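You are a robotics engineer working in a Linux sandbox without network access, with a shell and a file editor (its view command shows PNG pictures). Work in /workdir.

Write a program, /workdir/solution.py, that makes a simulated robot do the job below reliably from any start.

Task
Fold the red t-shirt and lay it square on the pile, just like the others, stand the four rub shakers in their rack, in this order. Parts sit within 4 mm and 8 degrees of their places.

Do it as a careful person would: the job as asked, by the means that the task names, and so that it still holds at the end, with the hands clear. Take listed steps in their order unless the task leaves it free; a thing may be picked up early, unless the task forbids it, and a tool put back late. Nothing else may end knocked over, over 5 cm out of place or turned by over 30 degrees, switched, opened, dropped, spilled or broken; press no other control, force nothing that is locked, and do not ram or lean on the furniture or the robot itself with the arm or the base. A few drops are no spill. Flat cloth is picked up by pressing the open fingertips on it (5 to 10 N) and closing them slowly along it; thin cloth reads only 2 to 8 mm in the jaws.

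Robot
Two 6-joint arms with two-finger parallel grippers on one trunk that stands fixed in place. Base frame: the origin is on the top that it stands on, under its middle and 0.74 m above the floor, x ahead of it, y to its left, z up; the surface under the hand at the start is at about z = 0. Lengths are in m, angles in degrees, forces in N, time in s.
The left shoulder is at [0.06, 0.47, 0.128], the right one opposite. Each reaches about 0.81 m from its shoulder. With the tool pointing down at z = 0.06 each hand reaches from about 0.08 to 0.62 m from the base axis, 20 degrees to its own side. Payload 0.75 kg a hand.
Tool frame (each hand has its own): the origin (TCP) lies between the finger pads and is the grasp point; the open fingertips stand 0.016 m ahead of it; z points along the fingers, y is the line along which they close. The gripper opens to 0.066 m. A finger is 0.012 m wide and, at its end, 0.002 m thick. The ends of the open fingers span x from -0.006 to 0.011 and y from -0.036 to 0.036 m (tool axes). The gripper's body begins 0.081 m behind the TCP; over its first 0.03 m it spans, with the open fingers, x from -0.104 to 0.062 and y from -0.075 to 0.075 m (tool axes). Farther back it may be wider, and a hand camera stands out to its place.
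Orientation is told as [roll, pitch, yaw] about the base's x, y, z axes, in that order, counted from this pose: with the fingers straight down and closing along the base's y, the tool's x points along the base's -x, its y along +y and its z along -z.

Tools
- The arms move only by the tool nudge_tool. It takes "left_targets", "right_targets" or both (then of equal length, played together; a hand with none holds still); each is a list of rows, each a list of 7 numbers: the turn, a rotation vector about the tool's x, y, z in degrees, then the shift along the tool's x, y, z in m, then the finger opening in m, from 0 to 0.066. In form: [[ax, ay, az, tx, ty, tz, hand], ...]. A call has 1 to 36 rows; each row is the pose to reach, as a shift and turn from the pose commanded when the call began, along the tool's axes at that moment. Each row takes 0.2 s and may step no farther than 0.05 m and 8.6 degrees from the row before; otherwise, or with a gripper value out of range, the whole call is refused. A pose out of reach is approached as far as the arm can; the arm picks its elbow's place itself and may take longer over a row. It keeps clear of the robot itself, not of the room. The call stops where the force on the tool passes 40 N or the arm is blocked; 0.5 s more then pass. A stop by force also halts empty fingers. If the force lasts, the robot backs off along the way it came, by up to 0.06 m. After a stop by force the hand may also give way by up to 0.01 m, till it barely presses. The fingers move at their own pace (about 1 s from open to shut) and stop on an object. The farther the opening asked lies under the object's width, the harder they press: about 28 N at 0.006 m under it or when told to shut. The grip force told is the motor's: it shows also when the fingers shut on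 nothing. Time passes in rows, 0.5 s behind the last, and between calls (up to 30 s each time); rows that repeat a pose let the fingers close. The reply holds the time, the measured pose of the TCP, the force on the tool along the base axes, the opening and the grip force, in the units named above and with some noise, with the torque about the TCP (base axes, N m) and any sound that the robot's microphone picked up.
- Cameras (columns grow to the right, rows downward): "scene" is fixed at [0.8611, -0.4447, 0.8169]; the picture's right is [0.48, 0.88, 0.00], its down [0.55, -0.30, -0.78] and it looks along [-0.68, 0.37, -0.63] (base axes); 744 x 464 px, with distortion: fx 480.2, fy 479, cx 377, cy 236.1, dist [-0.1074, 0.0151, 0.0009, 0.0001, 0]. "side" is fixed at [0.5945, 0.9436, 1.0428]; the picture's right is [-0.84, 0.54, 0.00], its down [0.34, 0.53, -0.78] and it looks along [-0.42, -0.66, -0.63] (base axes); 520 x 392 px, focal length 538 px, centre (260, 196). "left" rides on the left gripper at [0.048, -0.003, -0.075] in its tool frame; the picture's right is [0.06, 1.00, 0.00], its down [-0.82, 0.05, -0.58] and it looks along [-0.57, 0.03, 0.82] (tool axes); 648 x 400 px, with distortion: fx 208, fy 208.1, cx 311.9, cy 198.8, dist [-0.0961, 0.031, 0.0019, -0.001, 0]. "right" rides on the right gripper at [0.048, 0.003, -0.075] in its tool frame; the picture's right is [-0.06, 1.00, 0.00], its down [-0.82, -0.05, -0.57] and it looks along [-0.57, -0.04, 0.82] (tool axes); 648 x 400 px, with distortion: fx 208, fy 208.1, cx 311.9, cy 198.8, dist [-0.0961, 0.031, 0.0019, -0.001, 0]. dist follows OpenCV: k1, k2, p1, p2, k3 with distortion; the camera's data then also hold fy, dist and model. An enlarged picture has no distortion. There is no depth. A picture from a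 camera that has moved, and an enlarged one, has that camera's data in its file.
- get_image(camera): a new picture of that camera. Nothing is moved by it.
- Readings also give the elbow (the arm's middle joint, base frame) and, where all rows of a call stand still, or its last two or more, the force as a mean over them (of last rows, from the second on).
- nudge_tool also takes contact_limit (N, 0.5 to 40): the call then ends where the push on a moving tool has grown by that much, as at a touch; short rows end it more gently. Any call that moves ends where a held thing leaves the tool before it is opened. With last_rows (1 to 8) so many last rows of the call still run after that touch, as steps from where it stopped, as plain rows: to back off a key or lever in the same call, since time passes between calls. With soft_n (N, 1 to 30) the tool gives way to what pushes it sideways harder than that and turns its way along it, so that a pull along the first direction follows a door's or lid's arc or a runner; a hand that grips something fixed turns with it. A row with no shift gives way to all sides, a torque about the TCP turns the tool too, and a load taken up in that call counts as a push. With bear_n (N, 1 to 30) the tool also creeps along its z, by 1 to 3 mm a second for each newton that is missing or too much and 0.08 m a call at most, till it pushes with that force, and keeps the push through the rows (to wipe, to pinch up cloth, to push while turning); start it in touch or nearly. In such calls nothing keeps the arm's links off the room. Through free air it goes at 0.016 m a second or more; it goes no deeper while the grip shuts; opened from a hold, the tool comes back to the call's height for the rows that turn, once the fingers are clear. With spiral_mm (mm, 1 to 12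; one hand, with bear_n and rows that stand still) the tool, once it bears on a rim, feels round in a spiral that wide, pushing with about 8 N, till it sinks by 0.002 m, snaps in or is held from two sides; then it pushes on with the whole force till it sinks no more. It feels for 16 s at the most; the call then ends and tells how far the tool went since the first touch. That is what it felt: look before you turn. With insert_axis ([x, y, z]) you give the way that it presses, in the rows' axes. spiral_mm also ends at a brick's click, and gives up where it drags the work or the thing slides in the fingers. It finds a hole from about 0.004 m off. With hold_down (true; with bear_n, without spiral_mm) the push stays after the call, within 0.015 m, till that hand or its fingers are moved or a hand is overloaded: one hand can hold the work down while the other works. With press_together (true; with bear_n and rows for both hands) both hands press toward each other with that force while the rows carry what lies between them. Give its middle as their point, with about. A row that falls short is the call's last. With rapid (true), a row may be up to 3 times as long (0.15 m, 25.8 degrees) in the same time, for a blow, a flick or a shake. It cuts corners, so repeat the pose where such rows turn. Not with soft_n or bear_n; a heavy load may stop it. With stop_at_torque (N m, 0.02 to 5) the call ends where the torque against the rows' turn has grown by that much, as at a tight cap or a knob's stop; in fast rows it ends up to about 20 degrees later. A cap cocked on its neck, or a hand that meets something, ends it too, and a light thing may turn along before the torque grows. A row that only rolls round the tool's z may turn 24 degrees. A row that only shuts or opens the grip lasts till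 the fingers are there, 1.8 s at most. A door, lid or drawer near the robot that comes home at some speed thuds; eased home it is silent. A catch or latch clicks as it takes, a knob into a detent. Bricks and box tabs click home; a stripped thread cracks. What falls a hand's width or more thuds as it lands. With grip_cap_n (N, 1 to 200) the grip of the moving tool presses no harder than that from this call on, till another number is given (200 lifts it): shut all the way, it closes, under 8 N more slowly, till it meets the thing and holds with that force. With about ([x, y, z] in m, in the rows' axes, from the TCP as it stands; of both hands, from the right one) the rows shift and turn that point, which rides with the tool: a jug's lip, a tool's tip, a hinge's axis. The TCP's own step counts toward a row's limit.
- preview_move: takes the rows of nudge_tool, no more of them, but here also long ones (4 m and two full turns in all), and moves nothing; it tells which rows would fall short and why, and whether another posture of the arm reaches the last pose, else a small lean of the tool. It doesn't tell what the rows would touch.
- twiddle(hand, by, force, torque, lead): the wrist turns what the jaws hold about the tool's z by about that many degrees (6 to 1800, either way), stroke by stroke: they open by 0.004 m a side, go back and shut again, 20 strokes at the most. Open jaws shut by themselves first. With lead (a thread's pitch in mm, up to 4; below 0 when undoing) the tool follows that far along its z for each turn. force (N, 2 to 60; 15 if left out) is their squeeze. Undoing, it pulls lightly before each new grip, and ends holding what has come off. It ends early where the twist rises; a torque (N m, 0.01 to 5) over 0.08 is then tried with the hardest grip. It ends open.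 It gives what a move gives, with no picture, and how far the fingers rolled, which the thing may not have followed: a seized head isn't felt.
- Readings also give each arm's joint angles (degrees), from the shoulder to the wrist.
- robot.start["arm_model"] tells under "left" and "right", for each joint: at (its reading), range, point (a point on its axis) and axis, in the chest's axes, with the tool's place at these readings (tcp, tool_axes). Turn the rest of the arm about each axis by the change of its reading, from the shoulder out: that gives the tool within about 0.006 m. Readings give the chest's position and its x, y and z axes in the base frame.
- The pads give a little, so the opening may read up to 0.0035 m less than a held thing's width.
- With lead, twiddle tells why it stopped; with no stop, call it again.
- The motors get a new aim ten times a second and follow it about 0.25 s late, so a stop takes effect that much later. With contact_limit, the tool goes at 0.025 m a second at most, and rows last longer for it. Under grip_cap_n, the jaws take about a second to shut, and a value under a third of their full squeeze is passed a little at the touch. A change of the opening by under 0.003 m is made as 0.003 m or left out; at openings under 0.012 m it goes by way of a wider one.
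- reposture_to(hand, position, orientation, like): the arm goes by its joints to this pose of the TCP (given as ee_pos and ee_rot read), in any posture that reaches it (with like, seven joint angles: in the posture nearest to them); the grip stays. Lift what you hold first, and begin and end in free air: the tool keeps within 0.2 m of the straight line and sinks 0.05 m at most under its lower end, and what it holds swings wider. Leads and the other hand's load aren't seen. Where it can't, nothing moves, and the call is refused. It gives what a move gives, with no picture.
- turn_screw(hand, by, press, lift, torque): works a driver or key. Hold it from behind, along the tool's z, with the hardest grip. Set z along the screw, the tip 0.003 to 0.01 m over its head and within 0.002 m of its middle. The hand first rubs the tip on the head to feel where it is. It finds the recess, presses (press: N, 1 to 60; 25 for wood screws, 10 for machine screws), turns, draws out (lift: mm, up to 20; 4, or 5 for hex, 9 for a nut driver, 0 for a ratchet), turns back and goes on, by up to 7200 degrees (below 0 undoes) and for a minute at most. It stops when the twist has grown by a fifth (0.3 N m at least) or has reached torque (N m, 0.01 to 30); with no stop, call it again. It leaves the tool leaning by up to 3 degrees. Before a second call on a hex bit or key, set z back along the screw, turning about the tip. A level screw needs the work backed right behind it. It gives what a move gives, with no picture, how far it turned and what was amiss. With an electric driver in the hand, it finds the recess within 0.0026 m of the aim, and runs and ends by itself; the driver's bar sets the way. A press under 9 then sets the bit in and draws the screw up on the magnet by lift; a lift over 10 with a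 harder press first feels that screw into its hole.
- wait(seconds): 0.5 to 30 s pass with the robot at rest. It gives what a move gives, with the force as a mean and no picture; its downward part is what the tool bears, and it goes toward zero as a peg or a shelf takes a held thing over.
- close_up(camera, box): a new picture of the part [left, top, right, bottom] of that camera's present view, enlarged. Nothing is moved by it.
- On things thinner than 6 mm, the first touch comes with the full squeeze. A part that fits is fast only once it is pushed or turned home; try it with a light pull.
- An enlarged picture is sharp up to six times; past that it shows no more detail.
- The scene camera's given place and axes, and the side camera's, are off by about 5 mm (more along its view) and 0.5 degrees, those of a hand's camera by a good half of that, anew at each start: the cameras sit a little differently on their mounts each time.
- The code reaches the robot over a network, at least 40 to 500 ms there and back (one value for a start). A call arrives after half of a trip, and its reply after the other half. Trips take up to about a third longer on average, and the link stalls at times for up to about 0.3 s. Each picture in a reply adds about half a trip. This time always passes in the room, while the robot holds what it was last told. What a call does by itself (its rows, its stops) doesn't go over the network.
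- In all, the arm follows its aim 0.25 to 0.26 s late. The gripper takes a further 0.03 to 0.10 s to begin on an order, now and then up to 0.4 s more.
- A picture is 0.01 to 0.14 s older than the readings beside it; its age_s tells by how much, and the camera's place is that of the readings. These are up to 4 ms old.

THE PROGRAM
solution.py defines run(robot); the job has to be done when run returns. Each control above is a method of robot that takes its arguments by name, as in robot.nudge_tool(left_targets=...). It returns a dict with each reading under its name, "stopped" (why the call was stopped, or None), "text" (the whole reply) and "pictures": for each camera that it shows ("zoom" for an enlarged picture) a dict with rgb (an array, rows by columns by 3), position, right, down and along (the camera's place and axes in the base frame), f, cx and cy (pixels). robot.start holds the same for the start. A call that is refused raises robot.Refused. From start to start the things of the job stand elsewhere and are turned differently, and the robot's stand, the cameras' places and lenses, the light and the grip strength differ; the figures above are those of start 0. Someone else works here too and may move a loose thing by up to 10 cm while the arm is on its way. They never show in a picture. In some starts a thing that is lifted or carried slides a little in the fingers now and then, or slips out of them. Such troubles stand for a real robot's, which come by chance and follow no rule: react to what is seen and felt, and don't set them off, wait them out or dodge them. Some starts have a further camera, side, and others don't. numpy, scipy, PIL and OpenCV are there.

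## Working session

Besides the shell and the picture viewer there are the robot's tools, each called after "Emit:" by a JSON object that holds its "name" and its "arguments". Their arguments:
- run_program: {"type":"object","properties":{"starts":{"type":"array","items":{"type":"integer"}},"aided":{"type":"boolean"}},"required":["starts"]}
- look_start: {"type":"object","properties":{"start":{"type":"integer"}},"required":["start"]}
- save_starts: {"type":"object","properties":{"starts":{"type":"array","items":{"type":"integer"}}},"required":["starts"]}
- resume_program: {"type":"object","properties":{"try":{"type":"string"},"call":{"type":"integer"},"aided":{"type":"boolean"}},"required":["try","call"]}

Start 0 reads:
clock: 0.0
left_ee_pos: [0.396, 0.4683, 0.2743]
left_ee_rot: [0.1, 1.2, 0.0]
left_wrist_force: [1.0, 0.4, -0.3]
left_moment: [-0.03, 0.03, -0.02]
left_gripper_width: 0.0661
left_gripper_force: 0.1
left_joint angles: [0.3, -3.1, 0.0, 84.8, -0.1, 99.5, 0.3]
left_elbow: [0.1029, 0.4699, 0.4309]
right_ee_pos: [0.2775, -0.3582, 0.2811]
right_ee_rot: [-0.4, 0.7, 0.1]
right_wrist_force: [0.2, -0.4, -0.3]
right_moment: [-0.03, -0.01, -0.01]
right_gripper_width: 0.0661
right_gripper_force: 0.0
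right_joint angles: [27.3, -20.2, 0.0, 100.6, 0.0, 100.6, 27.1]
right_elbow: [0.017, -0.4918, 0.4301]
chest position: [0.0001, 0.0001, 0.128]
chest axes: [[1.0, -0.0004, 0.0], [0.0004, 1.0, 0.0], [0.0, 0.0, 1.0]]
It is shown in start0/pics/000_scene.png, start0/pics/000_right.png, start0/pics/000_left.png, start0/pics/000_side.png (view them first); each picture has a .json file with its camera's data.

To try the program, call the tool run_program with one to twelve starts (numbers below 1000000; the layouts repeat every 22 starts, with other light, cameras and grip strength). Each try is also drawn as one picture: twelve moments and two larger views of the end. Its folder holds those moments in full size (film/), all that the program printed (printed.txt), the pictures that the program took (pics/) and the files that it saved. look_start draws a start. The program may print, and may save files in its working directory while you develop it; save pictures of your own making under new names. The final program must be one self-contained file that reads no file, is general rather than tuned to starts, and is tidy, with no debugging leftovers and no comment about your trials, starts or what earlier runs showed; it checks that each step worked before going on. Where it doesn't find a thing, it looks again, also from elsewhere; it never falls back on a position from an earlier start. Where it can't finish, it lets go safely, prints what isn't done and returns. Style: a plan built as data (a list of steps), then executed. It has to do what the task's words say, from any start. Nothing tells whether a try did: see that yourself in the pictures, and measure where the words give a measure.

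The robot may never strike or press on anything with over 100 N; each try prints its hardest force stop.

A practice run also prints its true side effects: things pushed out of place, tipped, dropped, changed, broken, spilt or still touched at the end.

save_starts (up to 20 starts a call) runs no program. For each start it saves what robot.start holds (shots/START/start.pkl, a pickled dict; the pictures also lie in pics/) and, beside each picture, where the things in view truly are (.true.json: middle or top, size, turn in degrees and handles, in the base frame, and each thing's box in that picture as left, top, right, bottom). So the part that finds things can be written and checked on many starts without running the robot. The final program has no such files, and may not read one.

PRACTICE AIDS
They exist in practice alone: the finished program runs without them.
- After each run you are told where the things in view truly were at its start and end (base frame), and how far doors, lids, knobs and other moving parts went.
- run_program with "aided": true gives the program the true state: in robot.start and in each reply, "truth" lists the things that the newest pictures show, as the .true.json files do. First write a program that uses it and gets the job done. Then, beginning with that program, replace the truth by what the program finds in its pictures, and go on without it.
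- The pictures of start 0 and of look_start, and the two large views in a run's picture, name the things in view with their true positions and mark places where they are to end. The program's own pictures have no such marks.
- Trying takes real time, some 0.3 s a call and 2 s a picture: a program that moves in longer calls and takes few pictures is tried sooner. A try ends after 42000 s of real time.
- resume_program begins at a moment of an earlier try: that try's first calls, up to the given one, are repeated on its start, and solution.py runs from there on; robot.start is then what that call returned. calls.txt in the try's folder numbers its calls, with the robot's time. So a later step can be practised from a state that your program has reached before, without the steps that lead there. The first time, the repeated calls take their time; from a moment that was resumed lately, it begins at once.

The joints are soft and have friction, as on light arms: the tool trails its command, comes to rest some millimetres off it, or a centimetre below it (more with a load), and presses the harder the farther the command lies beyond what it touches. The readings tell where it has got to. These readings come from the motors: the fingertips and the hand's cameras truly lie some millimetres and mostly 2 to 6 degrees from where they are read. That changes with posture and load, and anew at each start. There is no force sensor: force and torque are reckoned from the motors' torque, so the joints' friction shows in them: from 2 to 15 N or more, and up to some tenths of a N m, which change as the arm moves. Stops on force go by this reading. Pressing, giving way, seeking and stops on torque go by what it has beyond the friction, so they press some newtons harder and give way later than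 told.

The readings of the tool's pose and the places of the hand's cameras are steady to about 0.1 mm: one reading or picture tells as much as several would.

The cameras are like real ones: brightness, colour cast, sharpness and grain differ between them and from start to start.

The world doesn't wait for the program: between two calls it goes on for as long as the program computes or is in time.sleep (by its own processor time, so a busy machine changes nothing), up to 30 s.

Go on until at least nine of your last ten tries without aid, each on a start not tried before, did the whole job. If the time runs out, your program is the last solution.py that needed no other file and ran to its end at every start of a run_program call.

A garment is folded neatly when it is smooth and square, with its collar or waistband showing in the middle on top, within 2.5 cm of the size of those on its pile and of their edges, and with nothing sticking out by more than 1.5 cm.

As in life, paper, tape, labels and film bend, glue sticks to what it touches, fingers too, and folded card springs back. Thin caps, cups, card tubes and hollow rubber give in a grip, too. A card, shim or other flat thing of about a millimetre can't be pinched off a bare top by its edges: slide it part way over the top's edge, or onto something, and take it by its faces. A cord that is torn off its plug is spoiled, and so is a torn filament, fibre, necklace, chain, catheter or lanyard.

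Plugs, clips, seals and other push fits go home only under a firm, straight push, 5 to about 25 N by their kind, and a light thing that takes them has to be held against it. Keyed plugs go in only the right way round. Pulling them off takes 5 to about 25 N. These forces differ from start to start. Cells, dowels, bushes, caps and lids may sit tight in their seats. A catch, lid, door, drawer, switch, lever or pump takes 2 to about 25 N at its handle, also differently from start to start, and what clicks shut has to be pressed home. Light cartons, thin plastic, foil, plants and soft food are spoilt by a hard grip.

```bash
cd /workdir; ls -laR . | head -50; cat start0/pics/*.json | head -150; nproc; free -g; python3 -V
```

```text
.:
total 16
drwxr-xr-x  4 agent agent 4096 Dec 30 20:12 .
drwxr-xr-x 22 root  root  4096 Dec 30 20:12 ..
drwxr-xr-x  2 agent agent 4096 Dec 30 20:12 pics
drwxr-xr-x  3 agent agent 4096 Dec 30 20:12 start0

./pics:
total 8
drwxr-xr-x 2 agent agent 4096 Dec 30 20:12 .
drwxr-xr-x 4 agent agent 4096 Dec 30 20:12 ..

./start0:
total 12
drwxr-xr-x 3 agent agent 4096 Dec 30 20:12 .
drwxr-xr-x 4 agent agent 4096 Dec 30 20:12 ..
drwxr-xr-x 2 agent agent 4096 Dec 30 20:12 pics

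./start0/pics:
total 1380
drwxr-xr-x 2 agent agent   4096 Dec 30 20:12 .
drwxr-xr-x 3 agent agent   4096 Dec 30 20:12 ..
-rw-r--r-- 1 agent agent    274 Jan  1  1970 000_left.json
-rw-r--r-- 1 agent agent 305946 Jan  1  1970 000_left.png
-rw-r--r-- 1 agent agent    278 Jan  1  1970 000_right.json
-rw-r--r-- 1 agent agent 327940 Jan  1  1970 000_right.png
-rw-r--r-- 1 agent agent    276 Jan  1  1970 000_scene.json
-rw-r--r-- 1 agent agent 448734 Jan  1  1970 000_scene.png
-rw-r--r-- 1 agent agent    196 Jan  1  1970 000_side.json
-rw-r--r-- 1 agent agent 296673 Jan  1  1970 000_side.png
{"position": [0.3498, 0.4653, 0.3512], "right": [-0.0575, 0.9983, 0.0019], "down": [0.8276, 0.0466, 0.5593], "along": [0.5583, 0.0338, -0.829], "f": 208.0, "cx": 311.9, "cy": 198.8, "fy": 208.1, "dist": [-0.0961, 0.031, 0.0019, -0.001, 0], "model": "radial", "age_s": 0.031}{"position": [0.2298, -0.3549, 0.3559], "right": [0.0602, 0.9982, -0.0083], "down": [0.8231, -0.0449, 0.5662], "along": [0.5647, -0.0409, -0.8243], "f": 208.0, "cx": 311.9, "cy": 198.8, "fy": 208.1, "dist": [-0.0961, 0.031, 0.0019, -0.001, 0], "model": "radial", "age_s": 0.029}{"position": [0.8611, -0.4447, 0.8169], "right": [0.4775, 0.8786, 0.0], "down": [0.5541, -0.3011, -0.7761], "along": [-0.6819, 0.3706, -0.6306], "f": 480.2, "cx": 377.0, "cy": 236.1, "fy": 479.0, "dist": [-0.1074, 0.0151, 0.0009, 0.0001, 0], "model": "radial", "age_s": 0.035}{"position": [0.5945, 0.9436, 1.0428], "right": [-0.8432, 0.5376, 0.0], "down": [0.3369, 0.5283, -0.7793], "along": [-0.419, -0.6571, -0.6266], "f": 538.5, "cx": 260.0, "cy": 196.0, "age_s": 0.04}2
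               total        used        free      shared  buff/cache   available
Mem:               3           0           3           0           0           3
Swap:              0           0           0
Python 3.13.15
```

View /workdir/start0/pics/000_scene.png

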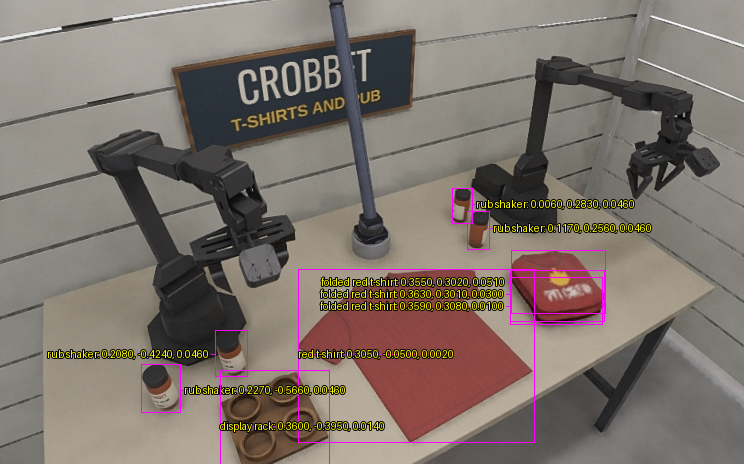

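View /workdir/start0/pics/000_side.png

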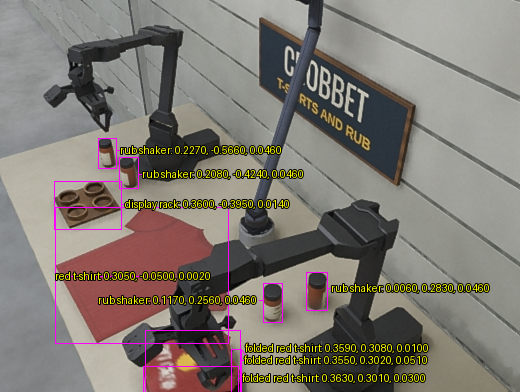

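View /workdir/start0/pics/000_left.png

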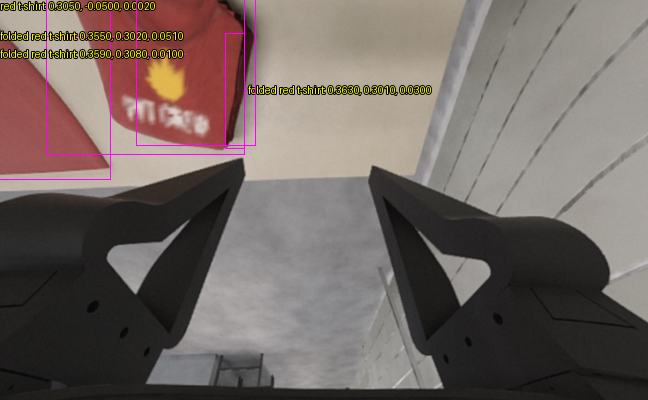

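View /workdir/start0/pics/000_right.png

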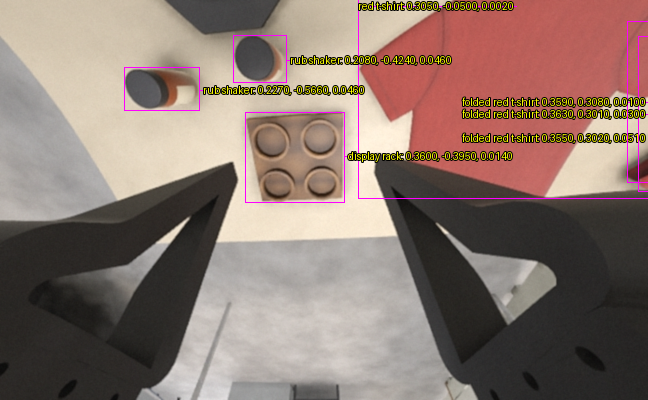

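Emit:
{"name": "save_starts", "arguments": {"starts": [0,1,2,3,4,5,6,7,8,9,10,11,12,13,14,15,16,17,18,19]}}

```text
shots/0: start.pkl, pics/000_scene.true.json, pics/000_right.true.json, pics/000_left.true.json, pics/000_side.true.json
shots/1: start.pkl, pics/000_scene.true.json, pics/000_right.true.json, pics/000_left.true.json, pics/000_side.true.json
shots/2: start.pkl, pics/000_scene.true.json, pics/000_right.true.json, pics/000_left.true.json, pics/000_side.true.json
shots/3: start.pkl, pics/000_scene.true.json, pics/000_right.true.json, pics/000_left.true.json, pics/000_side.true.json
shots/4: start.pkl, pics/000_scene.true.json, pics/000_right.true.json, pics/000_left.true.json, pics/000_side.true.json
shots/5: start.pkl, pics/000_scene.true.json, pics/000_right.true.json, pics/000_left.true.json, pics/000_side.true.json
shots/6: start.pkl, pics/000_scene.true.json, pics/000_right.true.json, pics/000_left.true.json, pics/000_side.true.json
shots/7: start.pkl, pics/000_scene.true.json, pics/000_right.true.json, pics/000_left.true.json, pics/000_side.true.json
shots/8: start.pkl, pics/000_scene.true.json, pics/000_right.true.json, pics/000_left.true.json, pics/000_side.true.json
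shots/9: start.pkl, pics/000_scene.true.json, pics/000_right.true.json, pics/000_left.true.json, pics/000_side.true.json
shots/10: start.pkl, pics/000_scene.true.json, pics/000_right.true.json, pics/000_left.true.json, pics/000_side.true.json
shots/11: start.pkl, pics/000_scene.true.json, pics/000_right.true.json, pics/000_left.true.json, pics/000_side.true.json
shots/12: start.pkl, pics/000_scene.true.json, pics/000_right.true.json, pics/000_left.true.json, pics/000_side.true.json
shots/13: start.pkl, pics/000_scene.true.json, pics/000_right.true.json, pics/000_left.true.json, pics/000_side.true.json
shots/14: start.pkl, pics/000_scene.true.json, pics/000_right.true.json, pics/000_left.true.json, pics/000_side.true.json
shots/15: start.pkl, pics/000_scene.true.json, pics/000_right.true.json, pics/000_left.true.json, pics/000_side.true.json
shots/16: start.pkl, pics/000_scene.true.json, pics/000_right.true.json, pics/000_left.true.json, pics/000_side.true.json
shots/17: start.pkl, pics/000_scene.true.json, pics/000_right.true.json, pics/000_left.true.json, pics/000_side.true.json
shots/18: start.pkl, pics/000_scene.true.json, pics/000_right.true.json, pics/000_left.true.json, pics/000_side.true.json
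shots/19: start.pkl, pics/000_scene.true.json, pics/000_right.true.json, pics/000_left.true.json, pics/000_side.true.json
```

```bash
cd /workdir; ls -R shots | head -40; cat shots/0/pics/*scene*.true.json
```

```text
shots:
0
1
10
11
12
13
14
15
16
17
18
19
2
3
4
5
6
7
8
9

shots/0:
pics
start.pkl

shots/0/pics:
000_left.json
000_left.png
000_left.true.json
000_right.json
000_right.png
000_right.true.json
000_scene.json
000_scene.png
000_scene.true.json
000_side.json
000_side.png
000_side.true.json

{"time_s": 0.0, "things": [{"name": "red t-shirt", "centre": [0.305, -0.05, 0.002], "corners": [[0.212, -0.284, 0.003], [0.515, -0.194, 0.003], [0.505, 0.107, 0.002], [0.196, 0.176, 0.003]], "top_z": 0.008, "own_corners": [[0.505, 0.107, 0.002], [0.515, -0.194, 0.003], [0.212, -0.284, 0.003], [0.196, 0.176, 0.003]], "lies_open": 1.0, "neck": [0.125, -0.057, 0.002], "box": [298, 269, 534, 442]}, {"name": "rub shaker", "centre": [0.208, -0.424, 0.046], "size": [0.046, 0.046, 0.092], "yaw": 27.0, "tilt": 0, "foot_top_z": [0.0, 0.092], "box": [215, 330, 247, 376]}, {"name": "rub shaker", "centre": [0.227, -0.566, 0.046], "size": [0.046, 0.046, 0.092], "yaw": 57.0, "tilt": 0, "foot_top_z": [0.0, 0.092], "box": [141, 364, 180, 412]}, {"name": "rub shaker", "centre": [0.006, 0.283, 0.046], "size": [0.046, 0.046, 0.092], "yaw": -51.0, "tilt": 0, "foot_top_z": [0.0, 0.092], "box": [452, 188, 472, 223]}, {"name": "rub shaker", "centre": [0.117, 0.256, 0.046], "size": [0.046, 0.046, 0.092], "yaw": -150.0, "tilt": 0, "foot_top_z": [0.0, 0.092], "box": [467, 211, 489, 249]}, {"name": "folded red t-shirt", "centre": [0.355, 0.302, 0.051], "size": [0.18, 0.199, 0.02], "yaw": 73.0, "tilt": 0, "foot_top_z": [0.041, 0.061], "box": [511, 250, 605, 313]}, {"name": "display rack", "centre": [0.36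, -0.395, 0.014], "size": [0.156, 0.156, 0.028], "yaw": 90.0, "tilt": 0, "foot_top_z": [0.0, 0.028], "box": [220, 370, 329, 477]}, {"name": "folded red t-shirt", "centre": [0.363, 0.301, 0.03], "size": [0.18, 0.199, 0.02], "yaw": 74.0, "tilt": 0, "foot_top_z": [0.018, 0.043], "box": [510, 270, 604, 321]}, {"name": "folded red t-shirt", "centre": [0.359, 0.308, 0.01], "size": [0.18, 0.199, 0.02], "yaw": 71.0, "tilt": 0, "foot_top_z": [-0.002, 0.022], "box": [510, 277, 602, 324]}]}
```

Emit:
{"name": "save_starts", "arguments": {"starts": [20,21,22,23,24,25,26,27,28,29,30,31,32,33,34,35,36,37,38,39]}}

```text
shots/20: start.pkl, pics/000_scene.true.json, pics/000_right.true.json, pics/000_left.true.json, pics/000_side.true.json
shots/21: start.pkl, pics/000_scene.true.json, pics/000_right.true.json, pics/000_left.true.json, pics/000_side.true.json
shots/22: start.pkl, pics/000_scene.true.json, pics/000_right.true.json, pics/000_left.true.json, pics/000_side.true.json
shots/23: start.pkl, pics/000_scene.true.json, pics/000_right.true.json, pics/000_left.true.json, pics/000_side.true.json
shots/24: start.pkl, pics/000_scene.true.json, pics/000_right.true.json, pics/000_left.true.json, pics/000_side.true.json
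shots/25: start.pkl, pics/000_scene.true.json, pics/000_right.true.json, pics/000_left.true.json, pics/000_side.true.json
shots/26: start.pkl, pics/000_scene.true.json, pics/000_right.true.json, pics/000_left.true.json, pics/000_side.true.json
shots/27: start.pkl, pics/000_scene.true.json, pics/000_right.true.json, pics/000_left.true.json, pics/000_side.true.json
shots/28: start.pkl, pics/000_scene.true.json, pics/000_right.true.json, pics/000_left.true.json, pics/000_side.true.json
shots/29: start.pkl, pics/000_scene.true.json, pics/000_right.true.json, pics/000_left.true.json, pics/000_side.true.json
shots/30: start.pkl, pics/000_scene.true.json, pics/000_right.true.json, pics/000_left.true.json, pics/000_side.true.json
shots/31: start.pkl, pics/000_scene.true.json, pics/000_right.true.json, pics/000_left.true.json, pics/000_side.true.json
shots/32: start.pkl, pics/000_scene.true.json, pics/000_right.true.json, pics/000_left.true.json, pics/000_side.true.json
shots/33: start.pkl, pics/000_scene.true.json, pics/000_right.true.json, pics/000_left.true.json, pics/000_side.true.json
shots/34: start.pkl, pics/000_scene.true.json, pics/000_right.true.json, pics/000_left.true.json, pics/000_side.true.json
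shots/35: start.pkl, pics/000_scene.true.json, pics/000_right.true.json, pics/000_left.true.json, pics/000_side.true.json
shots/36: start.pkl, pics/000_scene.true.json, pics/000_right.true.json, pics/000_left.true.json, pics/000_side.true.json
shots/37: start.pkl, pics/000_scene.true.json, pics/000_right.true.json, pics/000_left.true.json, pics/000_side.true.json
shots/38: start.pkl, pics/000_scene.true.json, pics/000_right.true.json, pics/000_left.true.json, pics/000_side.true.json
shots/39: start.pkl, pics/000_scene.true.json, pics/000_right.true.json, pics/000_left.true.json, pics/000_side.true.json
```

```bash
cd /workdir; mkdir -p dev; cat > dev/ov.py <<'E'
import pickle,json,numpy as np,cv2,glob
np.set_printoptions(precision=3,suppress=True,linewidth=200)
s=pickle.load(open('shots/0/start.pkl','rb'))
for k,v in s.items():
    if k=='pictures':
        for c,p in v.items(): print(c,{a:(b if a!='rgb' else b.shape) for a,b in p.items()})
    else: print(k,':',v)
for i in range(22):
    s=pickle.load(open(f'shots/{i}/start.pkl','rb'))
    th={}
    for f in glob.glob(f'shots/{i}/pics/*.true.json'):
        for t in json.load(open(f))['things']: th[(t['name'],tuple(t['centre']))]=t
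    print('==',i,list(s['pictures']),s['left_ee_pos'],s['right_ee_pos'],s['chest position'],s['pictures']['scene']['position'],s['pictures']['scene']['rgb'].shape)
    for k,t in sorted(th.items()):
        print('   ',t['name'],t['centre'],t.get('size',''),t.get('yaw',''),t.get('own_corners',''),t.get('neck',''))
E
python3 dev/ov.py
```

```text
stopped : None
text : clock: 0.0
left_ee_pos: [0.396, 0.4683, 0.2743]
left_ee_rot: [0.1, 1.2, 0.0]
left_wrist_force: [1.0, 0.4, -0.3]
left_moment: [-0.03, 0.03, -0.02]
left_gripper_width: 0.0661
left_gripper_force: 0.1
left_joint angles: [0.3, -3.1, 0.0, 84.8, -0.1, 99.5, 0.3]
left_elbow: [0.1029, 0.4699, 0.4309]
right_ee_pos: [0.2775, -0.3582, 0.2811]
right_ee_rot: [-0.4, 0.7, 0.1]
right_wrist_force: [0.2, -0.4, -0.3]
right_moment: [-0.03, -0.01, -0.01]
right_gripper_width: 0.0661
right_gripper_force: 0.0
right_joint angles: [27.3, -20.2, 0.0, 100.6, 0.0, 100.6, 27.1]
right_elbow: [0.017, -0.4918, 0.4301]
chest position: [0.0001, 0.0001, 0.128]
chest axes: [[1.0, -0.0004, 0.0], [0.0004, 1.0, 0.0], [0.0, 0.0, 1.0]]
clock : 0.0
left_ee_pos : [0.396, 0.4683, 0.2743]
left_ee_rot : [0.1, 1.2, 0.0]
left_wrist_force : [1.0, 0.4, -0.3]
left_moment : [-0.03, 0.03, -0.02]
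left_gripper_width : 0.0661
left_gripper_force : 0.1
left_joint angles : [0.3, -3.1, 0.0, 84.8, -0.1, 99.5, 0.3]
left_elbow : [0.1029, 0.4699, 0.4309]
right_ee_pos : [0.2775, -0.3582, 0.2811]
right_ee_rot : [-0.4, 0.7, 0.1]
right_wrist_force : [0.2, -0.4, -0.3]
right_moment : [-0.03, -0.01, -0.01]
right_gripper_width : 0.0661
right_gripper_force : 0.0
right_joint angles : [27.3, -20.2, 0.0, 100.6, 0.0, 100.6, 27.1]
right_elbow : [0.017, -0.4918, 0.4301]
chest position : [0.0001, 0.0001, 0.128]
chest axes : [[1.0, -0.0004, 0.0], [0.0004, 1.0, 0.0], [0.0, 0.0, 1.0]]
scene {'position': array([ 0.861, -0.445,  0.817]), 'right': array([0.477, 0.879, 0.   ]), 'down': array([ 0.554, -0.301, -0.776]), 'along': array([-0.682,  0.371, -0.631]), 'f': 480.2, 'cx': 377.0, 'cy': 236.1, 'fy': 479.0, 'dist': array([-0.107,  0.015,  0.001,  0.   ,  0.   ]), 'model': 'radial', 'age_s': 0.035, 'rgb': (464, 744, 3)}
right {'position': array([ 0.23 , -0.355,  0.356]), 'right': array([ 0.06 ,  0.998, -0.008]), 'down': array([ 0.823, -0.045,  0.566]), 'along': array([ 0.565, -0.041, -0.824]), 'f': 208.0, 'cx': 311.9, 'cy': 198.8, 'fy': 208.1, 'dist': array([-0.096,  0.031,  0.002, -0.001,  0.   ]), 'model': 'radial', 'age_s': 0.029, 'rgb': (400, 648, 3)}
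left {'position': array([0.35 , 0.465, 0.351]), 'right': array([-0.058,  0.998,  0.002]), 'down': array([0.828, 0.047, 0.559]), 'along': array([ 0.558,  0.034, -0.829]), 'f': 208.0, 'cx': 311.9, 'cy': 198.8, 'fy': 208.1, 'dist': array([-0.096,  0.031,  0.002, -0.001,  0.   ]), 'model': 'radial', 'age_s': 0.031, 'rgb': (400, 648, 3)}
side {'position': array([0.595, 0.944, 1.043]), 'right': array([-0.843,  0.538,  0.   ]), 'down': array([ 0.337,  0.528, -0.779]), 'along': array([-0.419, -0.657, -0.627]), 'f': 538.5, 'cx': 260.0, 'cy': 196.0, 'age_s': 0.04, 'rgb': (392, 520, 3)}
arm_model : {'left': {'at': [0.31, -3.11, 0.0, 84.85, -0.07, 99.5, 0.26], 'range': [[-175.0, 175.0], [-104.0, 70.0], [0.0, 0.0], [2.0, 178.0], [-175.0, 175.0], [-105.0, 126.0], [-175.0, 175.0]], 'point': [[0.06, 0.47, -0.048], [0.06, 0.47, 0.0], [0.06, 0.47, 0.0], [0.1032, 0.4698, 0.3028], [0.3011, 0.4687, 0.3316], [0.4001, 0.4681, 0.3459], [0.3978, 0.4683, 0.2412]], 'axis': [[0.0, 0.0, -1.0], [0.0054, 1.0, 0.0], [0.0, 0.0, 0.0], [0.0054, 1.0, 0.0], [-0.9896, 0.0054, -0.1437], [0.0053, 1.0, 0.0012], [0.0216, -0.0013, 0.9998]], 'slides': [False, False, False, False, False, False, False], 'tcp': [0.3958, 0.4684, 0.1462], 'tool_axes': [[-0.9998, 0.0, 0.0208], [0.0, 1.0, 0.0013], [-0.0208, 0.0013, -0.9998]]}, 'right': {'at': [27.27, -20.25, 0.0, 100.56, -0.02, 100.59, 27.13], 'range': [[-175.0, 175.0], [-104.0, 70.0], [0.0, 0.0], [2.0, 178.0], [-175.0, 175.0], [-105.0, 126.0], [-175.0, 175.0]], 'point': [[0.06, -0.47, -0.048], [0.06, -0.47, 0.0], [0.06, -0.47, 0.0], [0.0174, -0.492, 0.3021], [0.1926, -0.4016, 0.3358], [0.2802, -0.3565, 0.3526], [0.2788, -0.3572, 0.2478]], 'axis': [[0.0, 0.0, 1.0], [-0.4583, 0.8888, 0.0], [0.0, 0.0, 0.0], [-0.4583, 0.8888, 0.0], [0.8762, 0.4517, 0.1682], [-0.4582, 0.8889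, -0.0004], [-0.0138, -0.0076, -0.9999]], 'slides': [False, False, False, False, False, False, False], 'tcp': [0.2776, -0.358, 0.1529], 'tool_axes': [[-0.9999, -0.0017, 0.013], [-0.0018, 1.0, -0.0076], [-0.013, -0.0076, -0.9999]]}}
== 0 ['scene', 'right', 'left', 'side'] [0.396, 0.4683, 0.2743] [0.2775, -0.3582, 0.2811] [0.0001, 0.0001, 0.128] [ 0.861 -0.445  0.817] (464, 744, 3)
    display rack [0.36, -0.395, 0.014] [0.156, 0.156, 0.028] 90.0  
    folded red t-shirt [0.355, 0.302, 0.051] [0.18, 0.199, 0.02] 73.0  
    folded red t-shirt [0.359, 0.308, 0.01] [0.18, 0.199, 0.02] 71.0  
    folded red t-shirt [0.363, 0.301, 0.03] [0.18, 0.199, 0.02] 74.0  
    red t-shirt [0.305, -0.05, 0.002]   [[0.505, 0.107, 0.002], [0.515, -0.194, 0.003], [0.212, -0.284, 0.003], [0.196, 0.176, 0.003]] [0.125, -0.057, 0.002]
    rub shaker [0.006, 0.283, 0.046] [0.046, 0.046, 0.092] -51.0  
    rub shaker [0.117, 0.256, 0.046] [0.046, 0.046, 0.092] -150.0  
    rub shaker [0.208, -0.424, 0.046] [0.046, 0.046, 0.092] 27.0  
    rub shaker [0.227, -0.566, 0.046] [0.046, 0.046, 0.092] 57.0  
== 1 ['scene', 'right', 'left', 'side'] [0.3693, 0.196, 0.2107] [0.3083, -0.1722, 0.2786] [-0.0001, 0.0, 0.1281] [0.748 0.227 0.816] (464, 744, 3)
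    display rack [0.36, -0.295, 0.014] [0.156, 0.156, 0.028] 90.0  
    folded red t-shirt [0.39, 0.424, 0.01] [0.18, 0.199, 0.02] 105.0  
    folded red t-shirt [0.391, 0.423, 0.051] [0.18, 0.199, 0.02] 106.0  
    folded red t-shirt [0.398, 0.421, 0.03] [0.18, 0.199, 0.02] 108.0  
    red t-shirt [0.324, 0.044, 0.002]   [[0.523, 0.202, 0.002], [0.535, -0.099, 0.003], [0.232, -0.19, 0.003], [0.214, 0.27, 0.003]] [0.144, 0.037, 0.002]
    rub shaker [0.029, -0.268, 0.046] [0.046, 0.046, 0.092] 38.0  
    rub shaker [0.054, 0.293, 0.046] [0.046, 0.046, 0.092] -101.0  
    rub shaker [0.206, 0.423, 0.046] [0.046, 0.046, 0.092] 98.0  
    rub shaker [0.223, -0.269, 0.046] [0.046, 0.046, 0.092] -161.0  
== 2 ['scene', 'right', 'left', 'side'] [0.3955, 0.4705, 0.2498] [0.3081, -0.3431, 0.2566] [0.0001, -0.0001, 0.1279] [0.854 0.249 0.831] (464, 744, 3)
    display rack [0.36, -0.395, 0.014] [0.156, 0.156, 0.028] 90.0  
    folded red t-shirt [0.39, 0.347, 0.051] [0.18, 0.199, 0.02] 81.0  
    folded red t-shirt [0.392, 0.353, 0.01] [0.18, 0.199, 0.02] 79.0  
    folded red t-shirt [0.397, 0.346, 0.03] [0.18, 0.199, 0.02] 82.0  
    red t-shirt [0.305, -0.05, 0.002]   [[0.505, 0.107, 0.002], [0.515, -0.194, 0.003], [0.212, -0.284, 0.003], [0.196, 0.176, 0.003]] [0.125, -0.057, 0.002]
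    rub shaker [0.11, 0.336, 0.046] [0.046, 0.046, 0.092] 127.0  
    rub shaker [0.111, 0.206, 0.046] [0.046, 0.046, 0.092] -147.0  
    rub shaker [0.198, -0.483, 0.046] [0.046, 0.046, 0.092] -76.0  
    rub shaker [0.199, -0.374, 0.046] [0.046, 0.046, 0.092] -17.0  
== 3 ['scene', 'right', 'left', 'side'] [0.3492, 0.0478, 0.2092] [0.3943, -0.3327, 0.2524] [-0.0, -0.0001, 0.128] [0.268 0.793 1.074] (464, 744, 3)
    display rack [0.36, -0.395, 0.014] [0.156, 0.156, 0.028] 90.0  
    folded red t-shirt [0.393, 0.287, 0.01] [0.18, 0.199, 0.02] 103.0  
    folded red t-shirt [0.394, 0.285, 0.051] [0.18, 0.199, 0.02] 104.0  
    folded red t-shirt [0.4, 0.283, 0.03] [0.18, 0.199, 0.02] 105.0  
    red t-shirt [0.296, -0.059, 0.002]   [[0.496, 0.098, 0.002], [0.506, -0.203, 0.002], [0.203, -0.293, 0.003], [0.187, 0.167, 0.003]] [0.116, -0.066, 0.002]
    rub shaker [0.131, -0.28, 0.046] [0.046, 0.046, 0.092] -46.0  
    rub shaker [0.15, 0.346, 0.046] [0.046, 0.046, 0.092] -175.0  
    rub shaker [0.199, -0.448, 0.046] [0.046, 0.046, 0.092] -53.0  
    rub shaker [0.215, 0.248, 0.046] [0.046, 0.046, 0.092] 139.0  
== 4 ['scene', 'right', 'left', 'side'] [0.2964, 0.1932, 0.2602] [0.3955, -0.4697, 0.2525] [-0.0001, 0.0003, 0.1279] [0.983 0.152 0.828] (464, 744, 3)
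    display rack [0.36, -0.295, 0.014] [0.156, 0.156, 0.028] 90.0  
    folded red t-shirt [0.368, 0.386, 0.051] [0.18, 0.199, 0.02] 68.0  
    folded red t-shirt [0.373, 0.392, 0.01] [0.18, 0.199, 0.02] 67.0  
    folded red t-shirt [0.377, 0.384, 0.03] [0.18, 0.199, 0.02] 69.0  
    red t-shirt [0.279, 0.039, 0.002]   [[0.479, 0.196, 0.002], [0.489, -0.105, 0.002], [0.185, -0.194, 0.003], [0.171, 0.266, 0.003]] [0.099, 0.033, 0.002]
    rub shaker [0.111, -0.325, 0.046] [0.046, 0.046, 0.092] 63.0  
    rub shaker [0.191, 0.43, 0.046] [0.046, 0.046, 0.092] -39.0  
    rub shaker [0.219, -0.252, 0.046] [0.046, 0.046, 0.092] -172.0  
    rub shaker [0.244, 0.577, 0.046] [0.046, 0.046, 0.092] -36.0  
== 5 ['scene', 'right', 'left', 'side'] [0.3406, 0.091, 0.2503] [0.3107, -0.1678, 0.2438] [-0.0, 0.0001, 0.1281] [ 0.609 -0.519  1.19 ] (464, 744, 3)
    display rack [0.36, -0.295, 0.014] [0.156, 0.156, 0.028] 90.0  
    folded red t-shirt [0.391, 0.38, 0.01] [0.18, 0.199, 0.02] 98.0  
    folded red t-shirt [0.392, 0.378, 0.051] [0.18, 0.199, 0.02] 100.0  
    folded red t-shirt [0.398, 0.376, 0.03] [0.18, 0.199, 0.02] 101.0  
    red t-shirt [0.315, 0.046, 0.002]   [[0.517, 0.201, 0.002], [0.523, -0.1, 0.002], [0.219, -0.187, 0.003], [0.209, 0.274, 0.003]] [0.135, 0.042, 0.002]
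    rub shaker [0.045, 0.29, 0.046] [0.046, 0.046, 0.092] -48.0  
    rub shaker [0.154, 0.329, 0.046] [0.046, 0.046, 0.092] 112.0  
    rub shaker [0.155, -0.193, 0.046] [0.046, 0.046, 0.092] 143.0  
    rub shaker [0.222, -0.395, 0.046] [0.046, 0.046, 0.092] -79.0  
== 6 ['scene', 'right', 'left', 'side'] [0.3432, 0.0809, 0.2096] [0.3672, -0.1988, 0.2106] [-0.0001, 0.0, 0.1283] [ 0.05  -0.545  0.998] (464, 744, 3)
    display rack [0.36, -0.295, 0.014] [0.156, 0.156, 0.028] 90.0  
    folded red t-shirt [0.389, 0.408, 0.051] [0.18, 0.199, 0.02] 82.0  
    folded red t-shirt [0.391, 0.414, 0.01] [0.18, 0.199, 0.02] 81.0  
    folded red t-shirt [0.396, 0.408, 0.03] [0.18, 0.199, 0.02] 84.0  
    red t-shirt [0.305, 0.05, 0.002]   [[0.505, 0.207, 0.002], [0.515, -0.094, 0.003], [0.212, -0.184, 0.003], [0.196, 0.276, 0.003]] [0.125, 0.043, 0.002]
    rub shaker [0.027, -0.323, 0.046] [0.046, 0.046, 0.092] -27.0  
    rub shaker [0.032, 0.225, 0.046] [0.046, 0.046, 0.092] -40.0  
    rub shaker [0.209, 0.529, 0.046] [0.046, 0.046, 0.092] 155.0  
    rub shaker [0.351, -0.422, 0.046] [0.046, 0.046, 0.092] 36.0  
== 7 ['scene', 'right', 'left', 'side'] [0.3947, 0.4686, 0.2021] [0.3943, -0.4719, 0.2018] [0.0, -0.0, 0.1281] [ 0.677 -0.122  0.991] (464, 744, 3)
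    display rack [0.36, -0.395, 0.014] [0.156, 0.156, 0.028] 90.0  
    folded red t-shirt [0.39, 0.308, 0.051] [0.18, 0.199, 0.02] 84.0  
    folded red t-shirt [0.391, 0.314, 0.01] [0.18, 0.199, 0.02] 82.0  
    folded red t-shirt [0.396, 0.308, 0.03] [0.18, 0.199, 0.02] 85.0  
    red t-shirt [0.319, -0.055, 0.002]   [[0.52, 0.101, 0.002], [0.528, -0.2, 0.002], [0.224, -0.288, 0.003], [0.212, 0.172, 0.003]] [0.139, -0.06, 0.002]
    rub shaker [0.054, 0.335, 0.046] [0.046, 0.046, 0.092] 129.0  
    rub shaker [0.066, -0.306, 0.046] [0.046, 0.046, 0.092] -34.0  
    rub shaker [0.125, 0.191, 0.046] [0.046, 0.046, 0.092] 137.0  
    rub shaker [0.21, -0.403, 0.046] [0.046, 0.046, 0.092] 54.0  
== 8 ['scene', 'right', 'left', 'side'] [0.3967, 0.4686, 0.2843] [0.3511, -0.3698, 0.2903] [-0.0001, -0.0001, 0.128] [1.101 0.617 0.909] (464, 744, 3)
    display rack [0.36, -0.445, 0.014] [0.156, 0.156, 0.028] 90.0  
    folded red t-shirt [0.39, 0.305, 0.01] [0.18, 0.199, 0.02] 96.0  
    folded red t-shirt [0.391, 0.302, 0.051] [0.18, 0.199, 0.02] 97.0  
    folded red t-shirt [0.397, 0.3, 0.03] [0.18, 0.199, 0.02] 98.0  
    red t-shirt [0.305, -0.1, 0.002]   [[0.505, 0.057, 0.002], [0.515, -0.244, 0.003], [0.212, -0.334, 0.003], [0.196, 0.126, 0.003]] [0.125, -0.107, 0.002]
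    rub shaker [0.047, 0.167, 0.046] [0.046, 0.046, 0.092] -93.0  
    rub shaker [0.194, -0.377, 0.046] [0.046, 0.046, 0.092] 82.0  
    rub shaker [0.196, 0.349, 0.046] [0.046, 0.046, 0.092] 159.0  
    rub shaker [0.234, -0.536, 0.046] [0.046, 0.046, 0.092] -170.0  
== 9 ['scene', 'right', 'left', 'side'] [0.344, 0.0774, 0.242] [0.344, -0.2362, 0.2118] [-0.0001, -0.0, 0.1279] [ 0.711 -0.538  1.147] (464, 744, 3)
    display rack [0.36, -0.295, 0.014] [0.156, 0.156, 0.028] 90.0  
    folded red t-shirt [0.393, 0.43, 0.01] [0.18, 0.199, 0.02] 89.0  
    folded red t-shirt [0.394, 0.425, 0.051] [0.18, 0.199, 0.02] 91.0  
    folded red t-shirt [0.399, 0.424, 0.03] [0.18, 0.199, 0.02] 92.0  
    red t-shirt [0.287, 0.048, 0.002]   [[0.484, 0.209, 0.002], [0.5, -0.091, 0.002], [0.199, -0.188, 0.003], [0.174, 0.272, 0.003]] [0.107, 0.038, 0.002]
    rub shaker [0.024, 0.311, 0.046] [0.046, 0.046, 0.092] 152.0  
    rub shaker [0.135, -0.26, 0.046] [0.046, 0.046, 0.092] 161.0  
    rub shaker [0.239, -0.361, 0.046] [0.046, 0.046, 0.092] 12.0  
    rub shaker [0.326, 0.245, 0.046] [0.046, 0.046, 0.092] -52.0  
== 10 ['scene', 'right', 'left', 'side'] [0.3958, 0.4689, 0.2538] [0.3604, -0.403, 0.2609] [-0.0001, -0.0, 0.1279] [-0.047  0.764  1.294] (464, 744, 3)
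    display rack [0.36, -0.395, 0.014] [0.156, 0.156, 0.028] 90.0  
    folded red t-shirt [0.376, 0.267, 0.01] [0.18, 0.199, 0.02] 88.0  
    folded red t-shirt [0.377, 0.261, 0.051] [0.18, 0.199, 0.02] 89.0  
    folded red t-shirt [0.382, 0.261, 0.03] [0.18, 0.199, 0.02] 90.0  
    red t-shirt [0.305, -0.05, 0.002]   [[0.505, 0.107, 0.002], [0.515, -0.194, 0.003], [0.212, -0.284, 0.003], [0.196, 0.176, 0.003]] [0.125, -0.057, 0.002]
    rub shaker [0.06, 0.234, 0.046] [0.046, 0.046, 0.092] 178.0  
    rub shaker [0.137, 0.217, 0.046] [0.046, 0.046, 0.092] -145.0  
    rub shaker [0.17, -0.343, 0.046] [0.046, 0.046, 0.092] 8.0  
    rub shaker [0.23, -0.533, 0.046] [0.046, 0.046, 0.092] -8.0  
== 11 ['scene', 'right', 'left', 'side'] [0.3432, 0.08, 0.2093] [0.3474, -0.2314, 0.2116] [0.0, -0.0002, 0.1279] [0.779 0.385 0.609] (464, 744, 3)
    display rack [0.36, -0.295, 0.014] [0.156, 0.156, 0.028] 90.0  
    folded red t-shirt [0.384, 0.396, 0.01] [0.18, 0.199, 0.02] 100.0  
    folded red t-shirt [0.385, 0.395, 0.051] [0.18, 0.199, 0.02] 101.0  
    folded red t-shirt [0.391, 0.392, 0.03] [0.18, 0.199, 0.02] 103.0  
    red t-shirt [0.322, 0.047, 0.002]   [[0.516, 0.212, 0.002], [0.538, -0.088, 0.002], [0.238, -0.19, 0.003], [0.205, 0.269, 0.003]] [0.143, 0.033, 0.002]
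    rub shaker [0.103, 0.311, 0.046] [0.046, 0.046, 0.092] 71.0  
    rub shaker [0.185, 0.342, 0.046] [0.046, 0.046, 0.092] -56.0  
    rub shaker [0.188, -0.272, 0.046] [0.046, 0.046, 0.092] -45.0  
    rub shaker [0.223, -0.428, 0.046] [0.046, 0.046, 0.092] 159.0  
== 12 ['scene', 'right', 'left', 'side'] [0.2871, 0.0032, 0.2088] [0.3755, -0.333, 0.2605] [-0.0001, -0.0001, 0.128] [1.079 0.322 0.871] (464, 744, 3)
    display rack [0.36, -0.395, 0.014] [0.156, 0.156, 0.028] 90.0  
    folded red t-shirt [0.378, 0.291, 0.01] [0.18, 0.199, 0.02] 96.0  
    folded red t-shirt [0.38, 0.289, 0.051] [0.18, 0.199, 0.02] 97.0  
    folded red t-shirt [0.385, 0.286, 0.03] [0.18, 0.199, 0.02] 99.0  
    red t-shirt [0.25, -0.054, 0.002]   [[0.456, 0.096, 0.002], [0.454, -0.205, 0.003], [0.147, -0.282, 0.003], [0.15, 0.176, 0.003]] [0.07, -0.054, 0.002]
    rub shaker [0.089, 0.309, 0.046] [0.046, 0.046, 0.092] 3.0  
    rub shaker [0.105, -0.219, 0.047] [0.046, 0.046, 0.092] -83.0  
    rub shaker [0.186, 0.236, 0.046] [0.046, 0.046, 0.092] 40.0  
    rub shaker [0.202, -0.437, 0.046] [0.046, 0.046, 0.092] 94.0  
== 13 ['scene', 'right', 'left', 'side'] [0.3259, 0.1345, 0.211] [0.3366, -0.1019, 0.2098] [0.0, -0.0002, 0.128] [0.696 0.176 0.968] (464, 744, 3)
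    display rack [0.36, -0.295, 0.014] [0.156, 0.156, 0.028] 90.0  
    folded red t-shirt [0.4, 0.369, 0.01] [0.18, 0.199, 0.02] 89.0  
    folded red t-shirt [0.401, 0.364, 0.051] [0.18, 0.199, 0.02] 91.0  
    folded red t-shirt [0.407, 0.363, 0.03] [0.18, 0.199, 0.02] 92.0  
    red t-shirt [0.305, 0.05, 0.002]   [[0.505, 0.207, 0.002], [0.515, -0.094, 0.003], [0.212, -0.184, 0.003], [0.196, 0.276, 0.003]] [0.125, 0.043, 0.002]
    rub shaker [0.082, 0.305, 0.046] [0.046, 0.046, 0.092] -93.0  
    rub shaker [0.108, -0.192, 0.046] [0.046, 0.046, 0.092] -15.0  
    rub shaker [0.159, -0.35, 0.046] [0.046, 0.046, 0.092] 138.0  
    rub shaker [0.322, 0.53, 0.046] [0.046, 0.046, 0.092] -139.0  
== 14 ['scene', 'right', 'left', 'side'] [0.3506, 0.0329, 0.209] [0.3941, -0.4702, 0.202] [0.0, -0.0001, 0.128] [0.849 0.084 0.895] (464, 744, 3)
    display rack [0.36, -0.395, 0.014] [0.156, 0.156, 0.028] 90.0  
    folded red t-shirt [0.403, 0.282, 0.01] [0.18, 0.199, 0.02] 90.0  
    folded red t-shirt [0.404, 0.277, 0.051] [0.18, 0.199, 0.02] 92.0  
    folded red t-shirt [0.409, 0.275, 0.03] [0.18, 0.199, 0.02] 93.0  
    red t-shirt [0.305, -0.05, 0.002]   [[0.505, 0.108, 0.002], [0.515, -0.194, 0.003], [0.212, -0.284, 0.003], [0.196, 0.176, 0.003]] [0.125, -0.056, 0.002]
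    rub shaker [0.121, 0.278, 0.046] [0.046, 0.046, 0.092] -7.0  
    rub shaker [0.157, -0.369, 0.046] [0.046, 0.046, 0.092] -166.0  
    rub shaker [0.212, 0.449, 0.046] [0.046, 0.046, 0.092] 123.0  
    rub shaker [0.232, -0.478, 0.046] [0.046, 0.046, 0.092] 170.0  
== 15 ['scene', 'right', 'left', 'side'] [0.3146, 0.1613, 0.2616] [0.3186, -0.1519, 0.2597] [-0.0001, 0.0001, 0.128] [0.344 0.847 0.652] (464, 744, 3)
    display rack [0.36, -0.295, 0.014] [0.156, 0.156, 0.028] 90.0  
    folded red t-shirt [0.397, 0.41, 0.051] [0.18, 0.199, 0.02] 86.0  
    folded red t-shirt [0.398, 0.416, 0.01] [0.18, 0.199, 0.02] 85.0  
    folded red t-shirt [0.403, 0.41, 0.03] [0.18, 0.199, 0.02] 87.0  
    red t-shirt [0.305, 0.05, 0.002]   [[0.505, 0.207, 0.002], [0.515, -0.094, 0.003], [0.212, -0.184, 0.003], [0.196, 0.276, 0.003]] [0.125, 0.043, 0.002]
    rub shaker [0.133, -0.249, 0.046] [0.046, 0.046, 0.092] -148.0  
    rub shaker [0.204, 0.322, 0.046] [0.046, 0.046, 0.092] 81.0  
    rub shaker [0.221, -0.342, 0.046] [0.046, 0.046, 0.092] 5.0  
    rub shaker [0.232, 0.501, 0.046] [0.046, 0.046, 0.092] 19.0  
== 16 ['scene', 'right', 'left', 'side'] [0.2868, -0.0053, 0.2084] [0.3285, -0.2577, 0.2123] [0.0, -0.0, 0.128] [0.934 0.481 1.069] (464, 744, 3)
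    display rack [0.36, -0.395, 0.014] [0.156, 0.156, 0.028] 90.0  
    folded red t-shirt [0.372, 0.327, 0.01] [0.18, 0.199, 0.02] 88.0  
    folded red t-shirt [0.373, 0.321, 0.051] [0.18, 0.199, 0.02] 89.0  
    folded red t-shirt [0.378, 0.321, 0.03] [0.18, 0.199, 0.02] 91.0  
    red t-shirt [0.305, -0.05, 0.002]   [[0.505, 0.108, 0.002], [0.515, -0.194, 0.003], [0.212, -0.284, 0.003], [0.196, 0.176, 0.003]] [0.125, -0.056, 0.002]
    rub shaker [0.061, 0.276, 0.046] [0.046, 0.046, 0.092] 166.0  
    rub shaker [0.113, -0.26, 0.046] [0.046, 0.046, 0.092] -47.0  
    rub shaker [0.179, 0.357, 0.046] [0.046, 0.046, 0.092] -170.0  
    rub shaker [0.397, -0.524, 0.046] [0.046, 0.046, 0.092] 91.0  
== 17 ['scene', 'right', 'left', 'side'] [0.351, 0.0301, 0.2089] [0.3291, -0.2572, 0.2403] [-0.0001, -0.0, 0.128] [-0.003  0.566  0.899] (464, 744, 3)
    display rack [0.36, -0.395, 0.014] [0.156, 0.156, 0.028] 90.0  
    folded red t-shirt [0.399, 0.296, 0.01] [0.18, 0.199, 0.02] 99.0  
    folded red t-shirt [0.401, 0.294, 0.051] [0.18, 0.199, 0.02] 100.0  
    folded red t-shirt [0.407, 0.292, 0.03] [0.18, 0.199, 0.02] 101.0  
    red t-shirt [0.275, -0.052, 0.002]   [[0.478, 0.102, 0.002], [0.483, -0.199, 0.003], [0.178, -0.284, 0.003], [0.17, 0.176, 0.003]] [0.095, -0.055, 0.002]
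    rub shaker [0.108, -0.318, 0.046] [0.046, 0.046, 0.092] 121.0  
    rub shaker [0.117, 0.21, 0.046] [0.046, 0.046, 0.092] -90.0  
    rub shaker [0.207, 0.338, 0.046] [0.046, 0.046, 0.092] -19.0  
    rub shaker [0.228, -0.348, 0.046] [0.046, 0.046, 0.092] -76.0  
== 18 ['scene', 'right', 'left', 'side'] [0.395, 0.4681, 0.2023] [0.3317, -0.3465, 0.3157] [-0.0001, 0.0001, 0.1281] [0.771 0.384 0.866] (464, 744, 3)
    display rack [0.31, -0.395, 0.014] [0.156, 0.156, 0.028] 90.0  
    folded red t-shirt [0.339, 0.263, 0.051] [0.18, 0.199, 0.02] 86.0  
    folded red t-shirt [0.339, 0.269, 0.01] [0.18, 0.199, 0.02] 84.0  
    folded red t-shirt [0.345, 0.263, 0.03] [0.18, 0.199, 0.02] 87.0  
    red t-shirt [0.276, -0.057, 0.002]   [[0.476, 0.1, 0.002], [0.486, -0.201, 0.003], [0.183, -0.291, 0.003], [0.168, 0.17, 0.003]] [0.096, -0.063, 0.002]
    rub shaker [-0.007, 0.289, 0.046] [0.046, 0.046, 0.092] 51.0  
    rub shaker [0.113, 0.246, 0.046] [0.046, 0.046, 0.092] -54.0  
    rub shaker [0.137, -0.35, 0.046] [0.046, 0.046, 0.092] 130.0  
    rub shaker [0.25, -0.544, 0.046] [0.046, 0.046, 0.092] -95.0  
== 19 ['scene', 'right', 'left', 'side'] [0.337, 0.1047, 0.2381] [0.3051, -0.1778, 0.2518] [0.0, -0.0002, 0.128] [0.691 0.388 0.81 ] (464, 744, 3)
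    display rack [0.36, -0.295, 0.014] [0.156, 0.156, 0.028] 90.0  
    folded red t-shirt [0.411, 0.433, 0.01] [0.18, 0.199, 0.02] 89.0  
    folded red t-shirt [0.412, 0.427, 0.051] [0.18, 0.199, 0.02] 91.0  
    folded red t-shirt [0.418, 0.427, 0.03] [0.18, 0.199, 0.02] 92.0  
    red t-shirt [0.27, 0.044, 0.002]   [[0.465, 0.207, 0.002], [0.485, -0.093, 0.002], [0.185, -0.193, 0.003], [0.154, 0.267, 0.003]] [0.091, 0.032, 0.002]
    rub shaker [0.086, 0.314, 0.046] [0.046, 0.046, 0.092] -86.0  
    rub shaker [0.208, -0.271, 0.046] [0.046, 0.046, 0.092] 74.0  
    rub shaker [0.209, -0.367, 0.046] [0.046, 0.046, 0.092] 169.0  
    rub shaker [0.226, 0.466, 0.046] [0.046, 0.046, 0.092] 28.0  
== 20 ['scene', 'right', 'left', 'side'] [0.3944, 0.4685, 0.2021] [0.3943, -0.4686, 0.2018] [-0.0002, 0.0001, 0.128] [0.507 0.449 0.977] (464, 744, 3)
    display rack [0.31, -0.395, 0.014] [0.156, 0.156, 0.028] 90.0  
    folded red t-shirt [0.311, 0.302, 0.01] [0.18, 0.199, 0.02] 91.0  
    folded red t-shirt [0.312, 0.296, 0.051] [0.18, 0.199, 0.02] 92.0  
    folded red t-shirt [0.318, 0.295, 0.03] [0.18, 0.199, 0.02] 93.0  
    red t-shirt [0.255, -0.05, 0.002]   [[0.455, 0.108, 0.002], [0.465, -0.194, 0.003], [0.162, -0.284, 0.003], [0.146, 0.176, 0.003]] [0.075, -0.056, 0.002]
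    rub shaker [0.033, 0.16, 0.046] [0.046, 0.046, 0.092] -104.0  
    rub shaker [0.038, -0.332, 0.046] [0.046, 0.046, 0.092] 63.0  
    rub shaker [0.069, 0.27, 0.046] [0.046, 0.046, 0.092] -106.0  
    rub shaker [0.073, -0.253, 0.046] [0.046, 0.046, 0.092] -136.0  
== 21 ['scene', 'right', 'left', 'side'] [0.3956, 0.4697, 0.2321] [0.3424, -0.3562, 0.2387] [0.0001, 0.0, 0.128] [1.027 0.064 0.774] (464, 744, 3)
    display rack [0.36, -0.395, 0.014] [0.156, 0.156, 0.028] 90.0  
    folded red t-shirt [0.363, 0.284, 0.051] [0.18, 0.199, 0.02] 81.0  
    folded red t-shirt [0.365, 0.29, 0.01] [0.18, 0.199, 0.02] 80.0  
    folded red t-shirt [0.37, 0.283, 0.03] [0.18, 0.199, 0.02] 82.0  
    red t-shirt [0.295, -0.048, 0.002]   [[0.495, 0.109, 0.002], [0.505, -0.192, 0.002], [0.202, -0.282, 0.003], [0.186, 0.178, 0.003]] [0.115, -0.055, 0.002]
    rub shaker [0.097, 0.26, 0.046] [0.046, 0.046, 0.092] -81.0  
    rub shaker [0.136, -0.321, 0.046] [0.046, 0.046, 0.092] -69.0  
    rub shaker [0.195, 0.406, 0.046] [0.046, 0.046, 0.092] -167.0  
    rub shaker [0.248, -0.574, 0.046] [0.046, 0.046, 0.092] -96.0  
```

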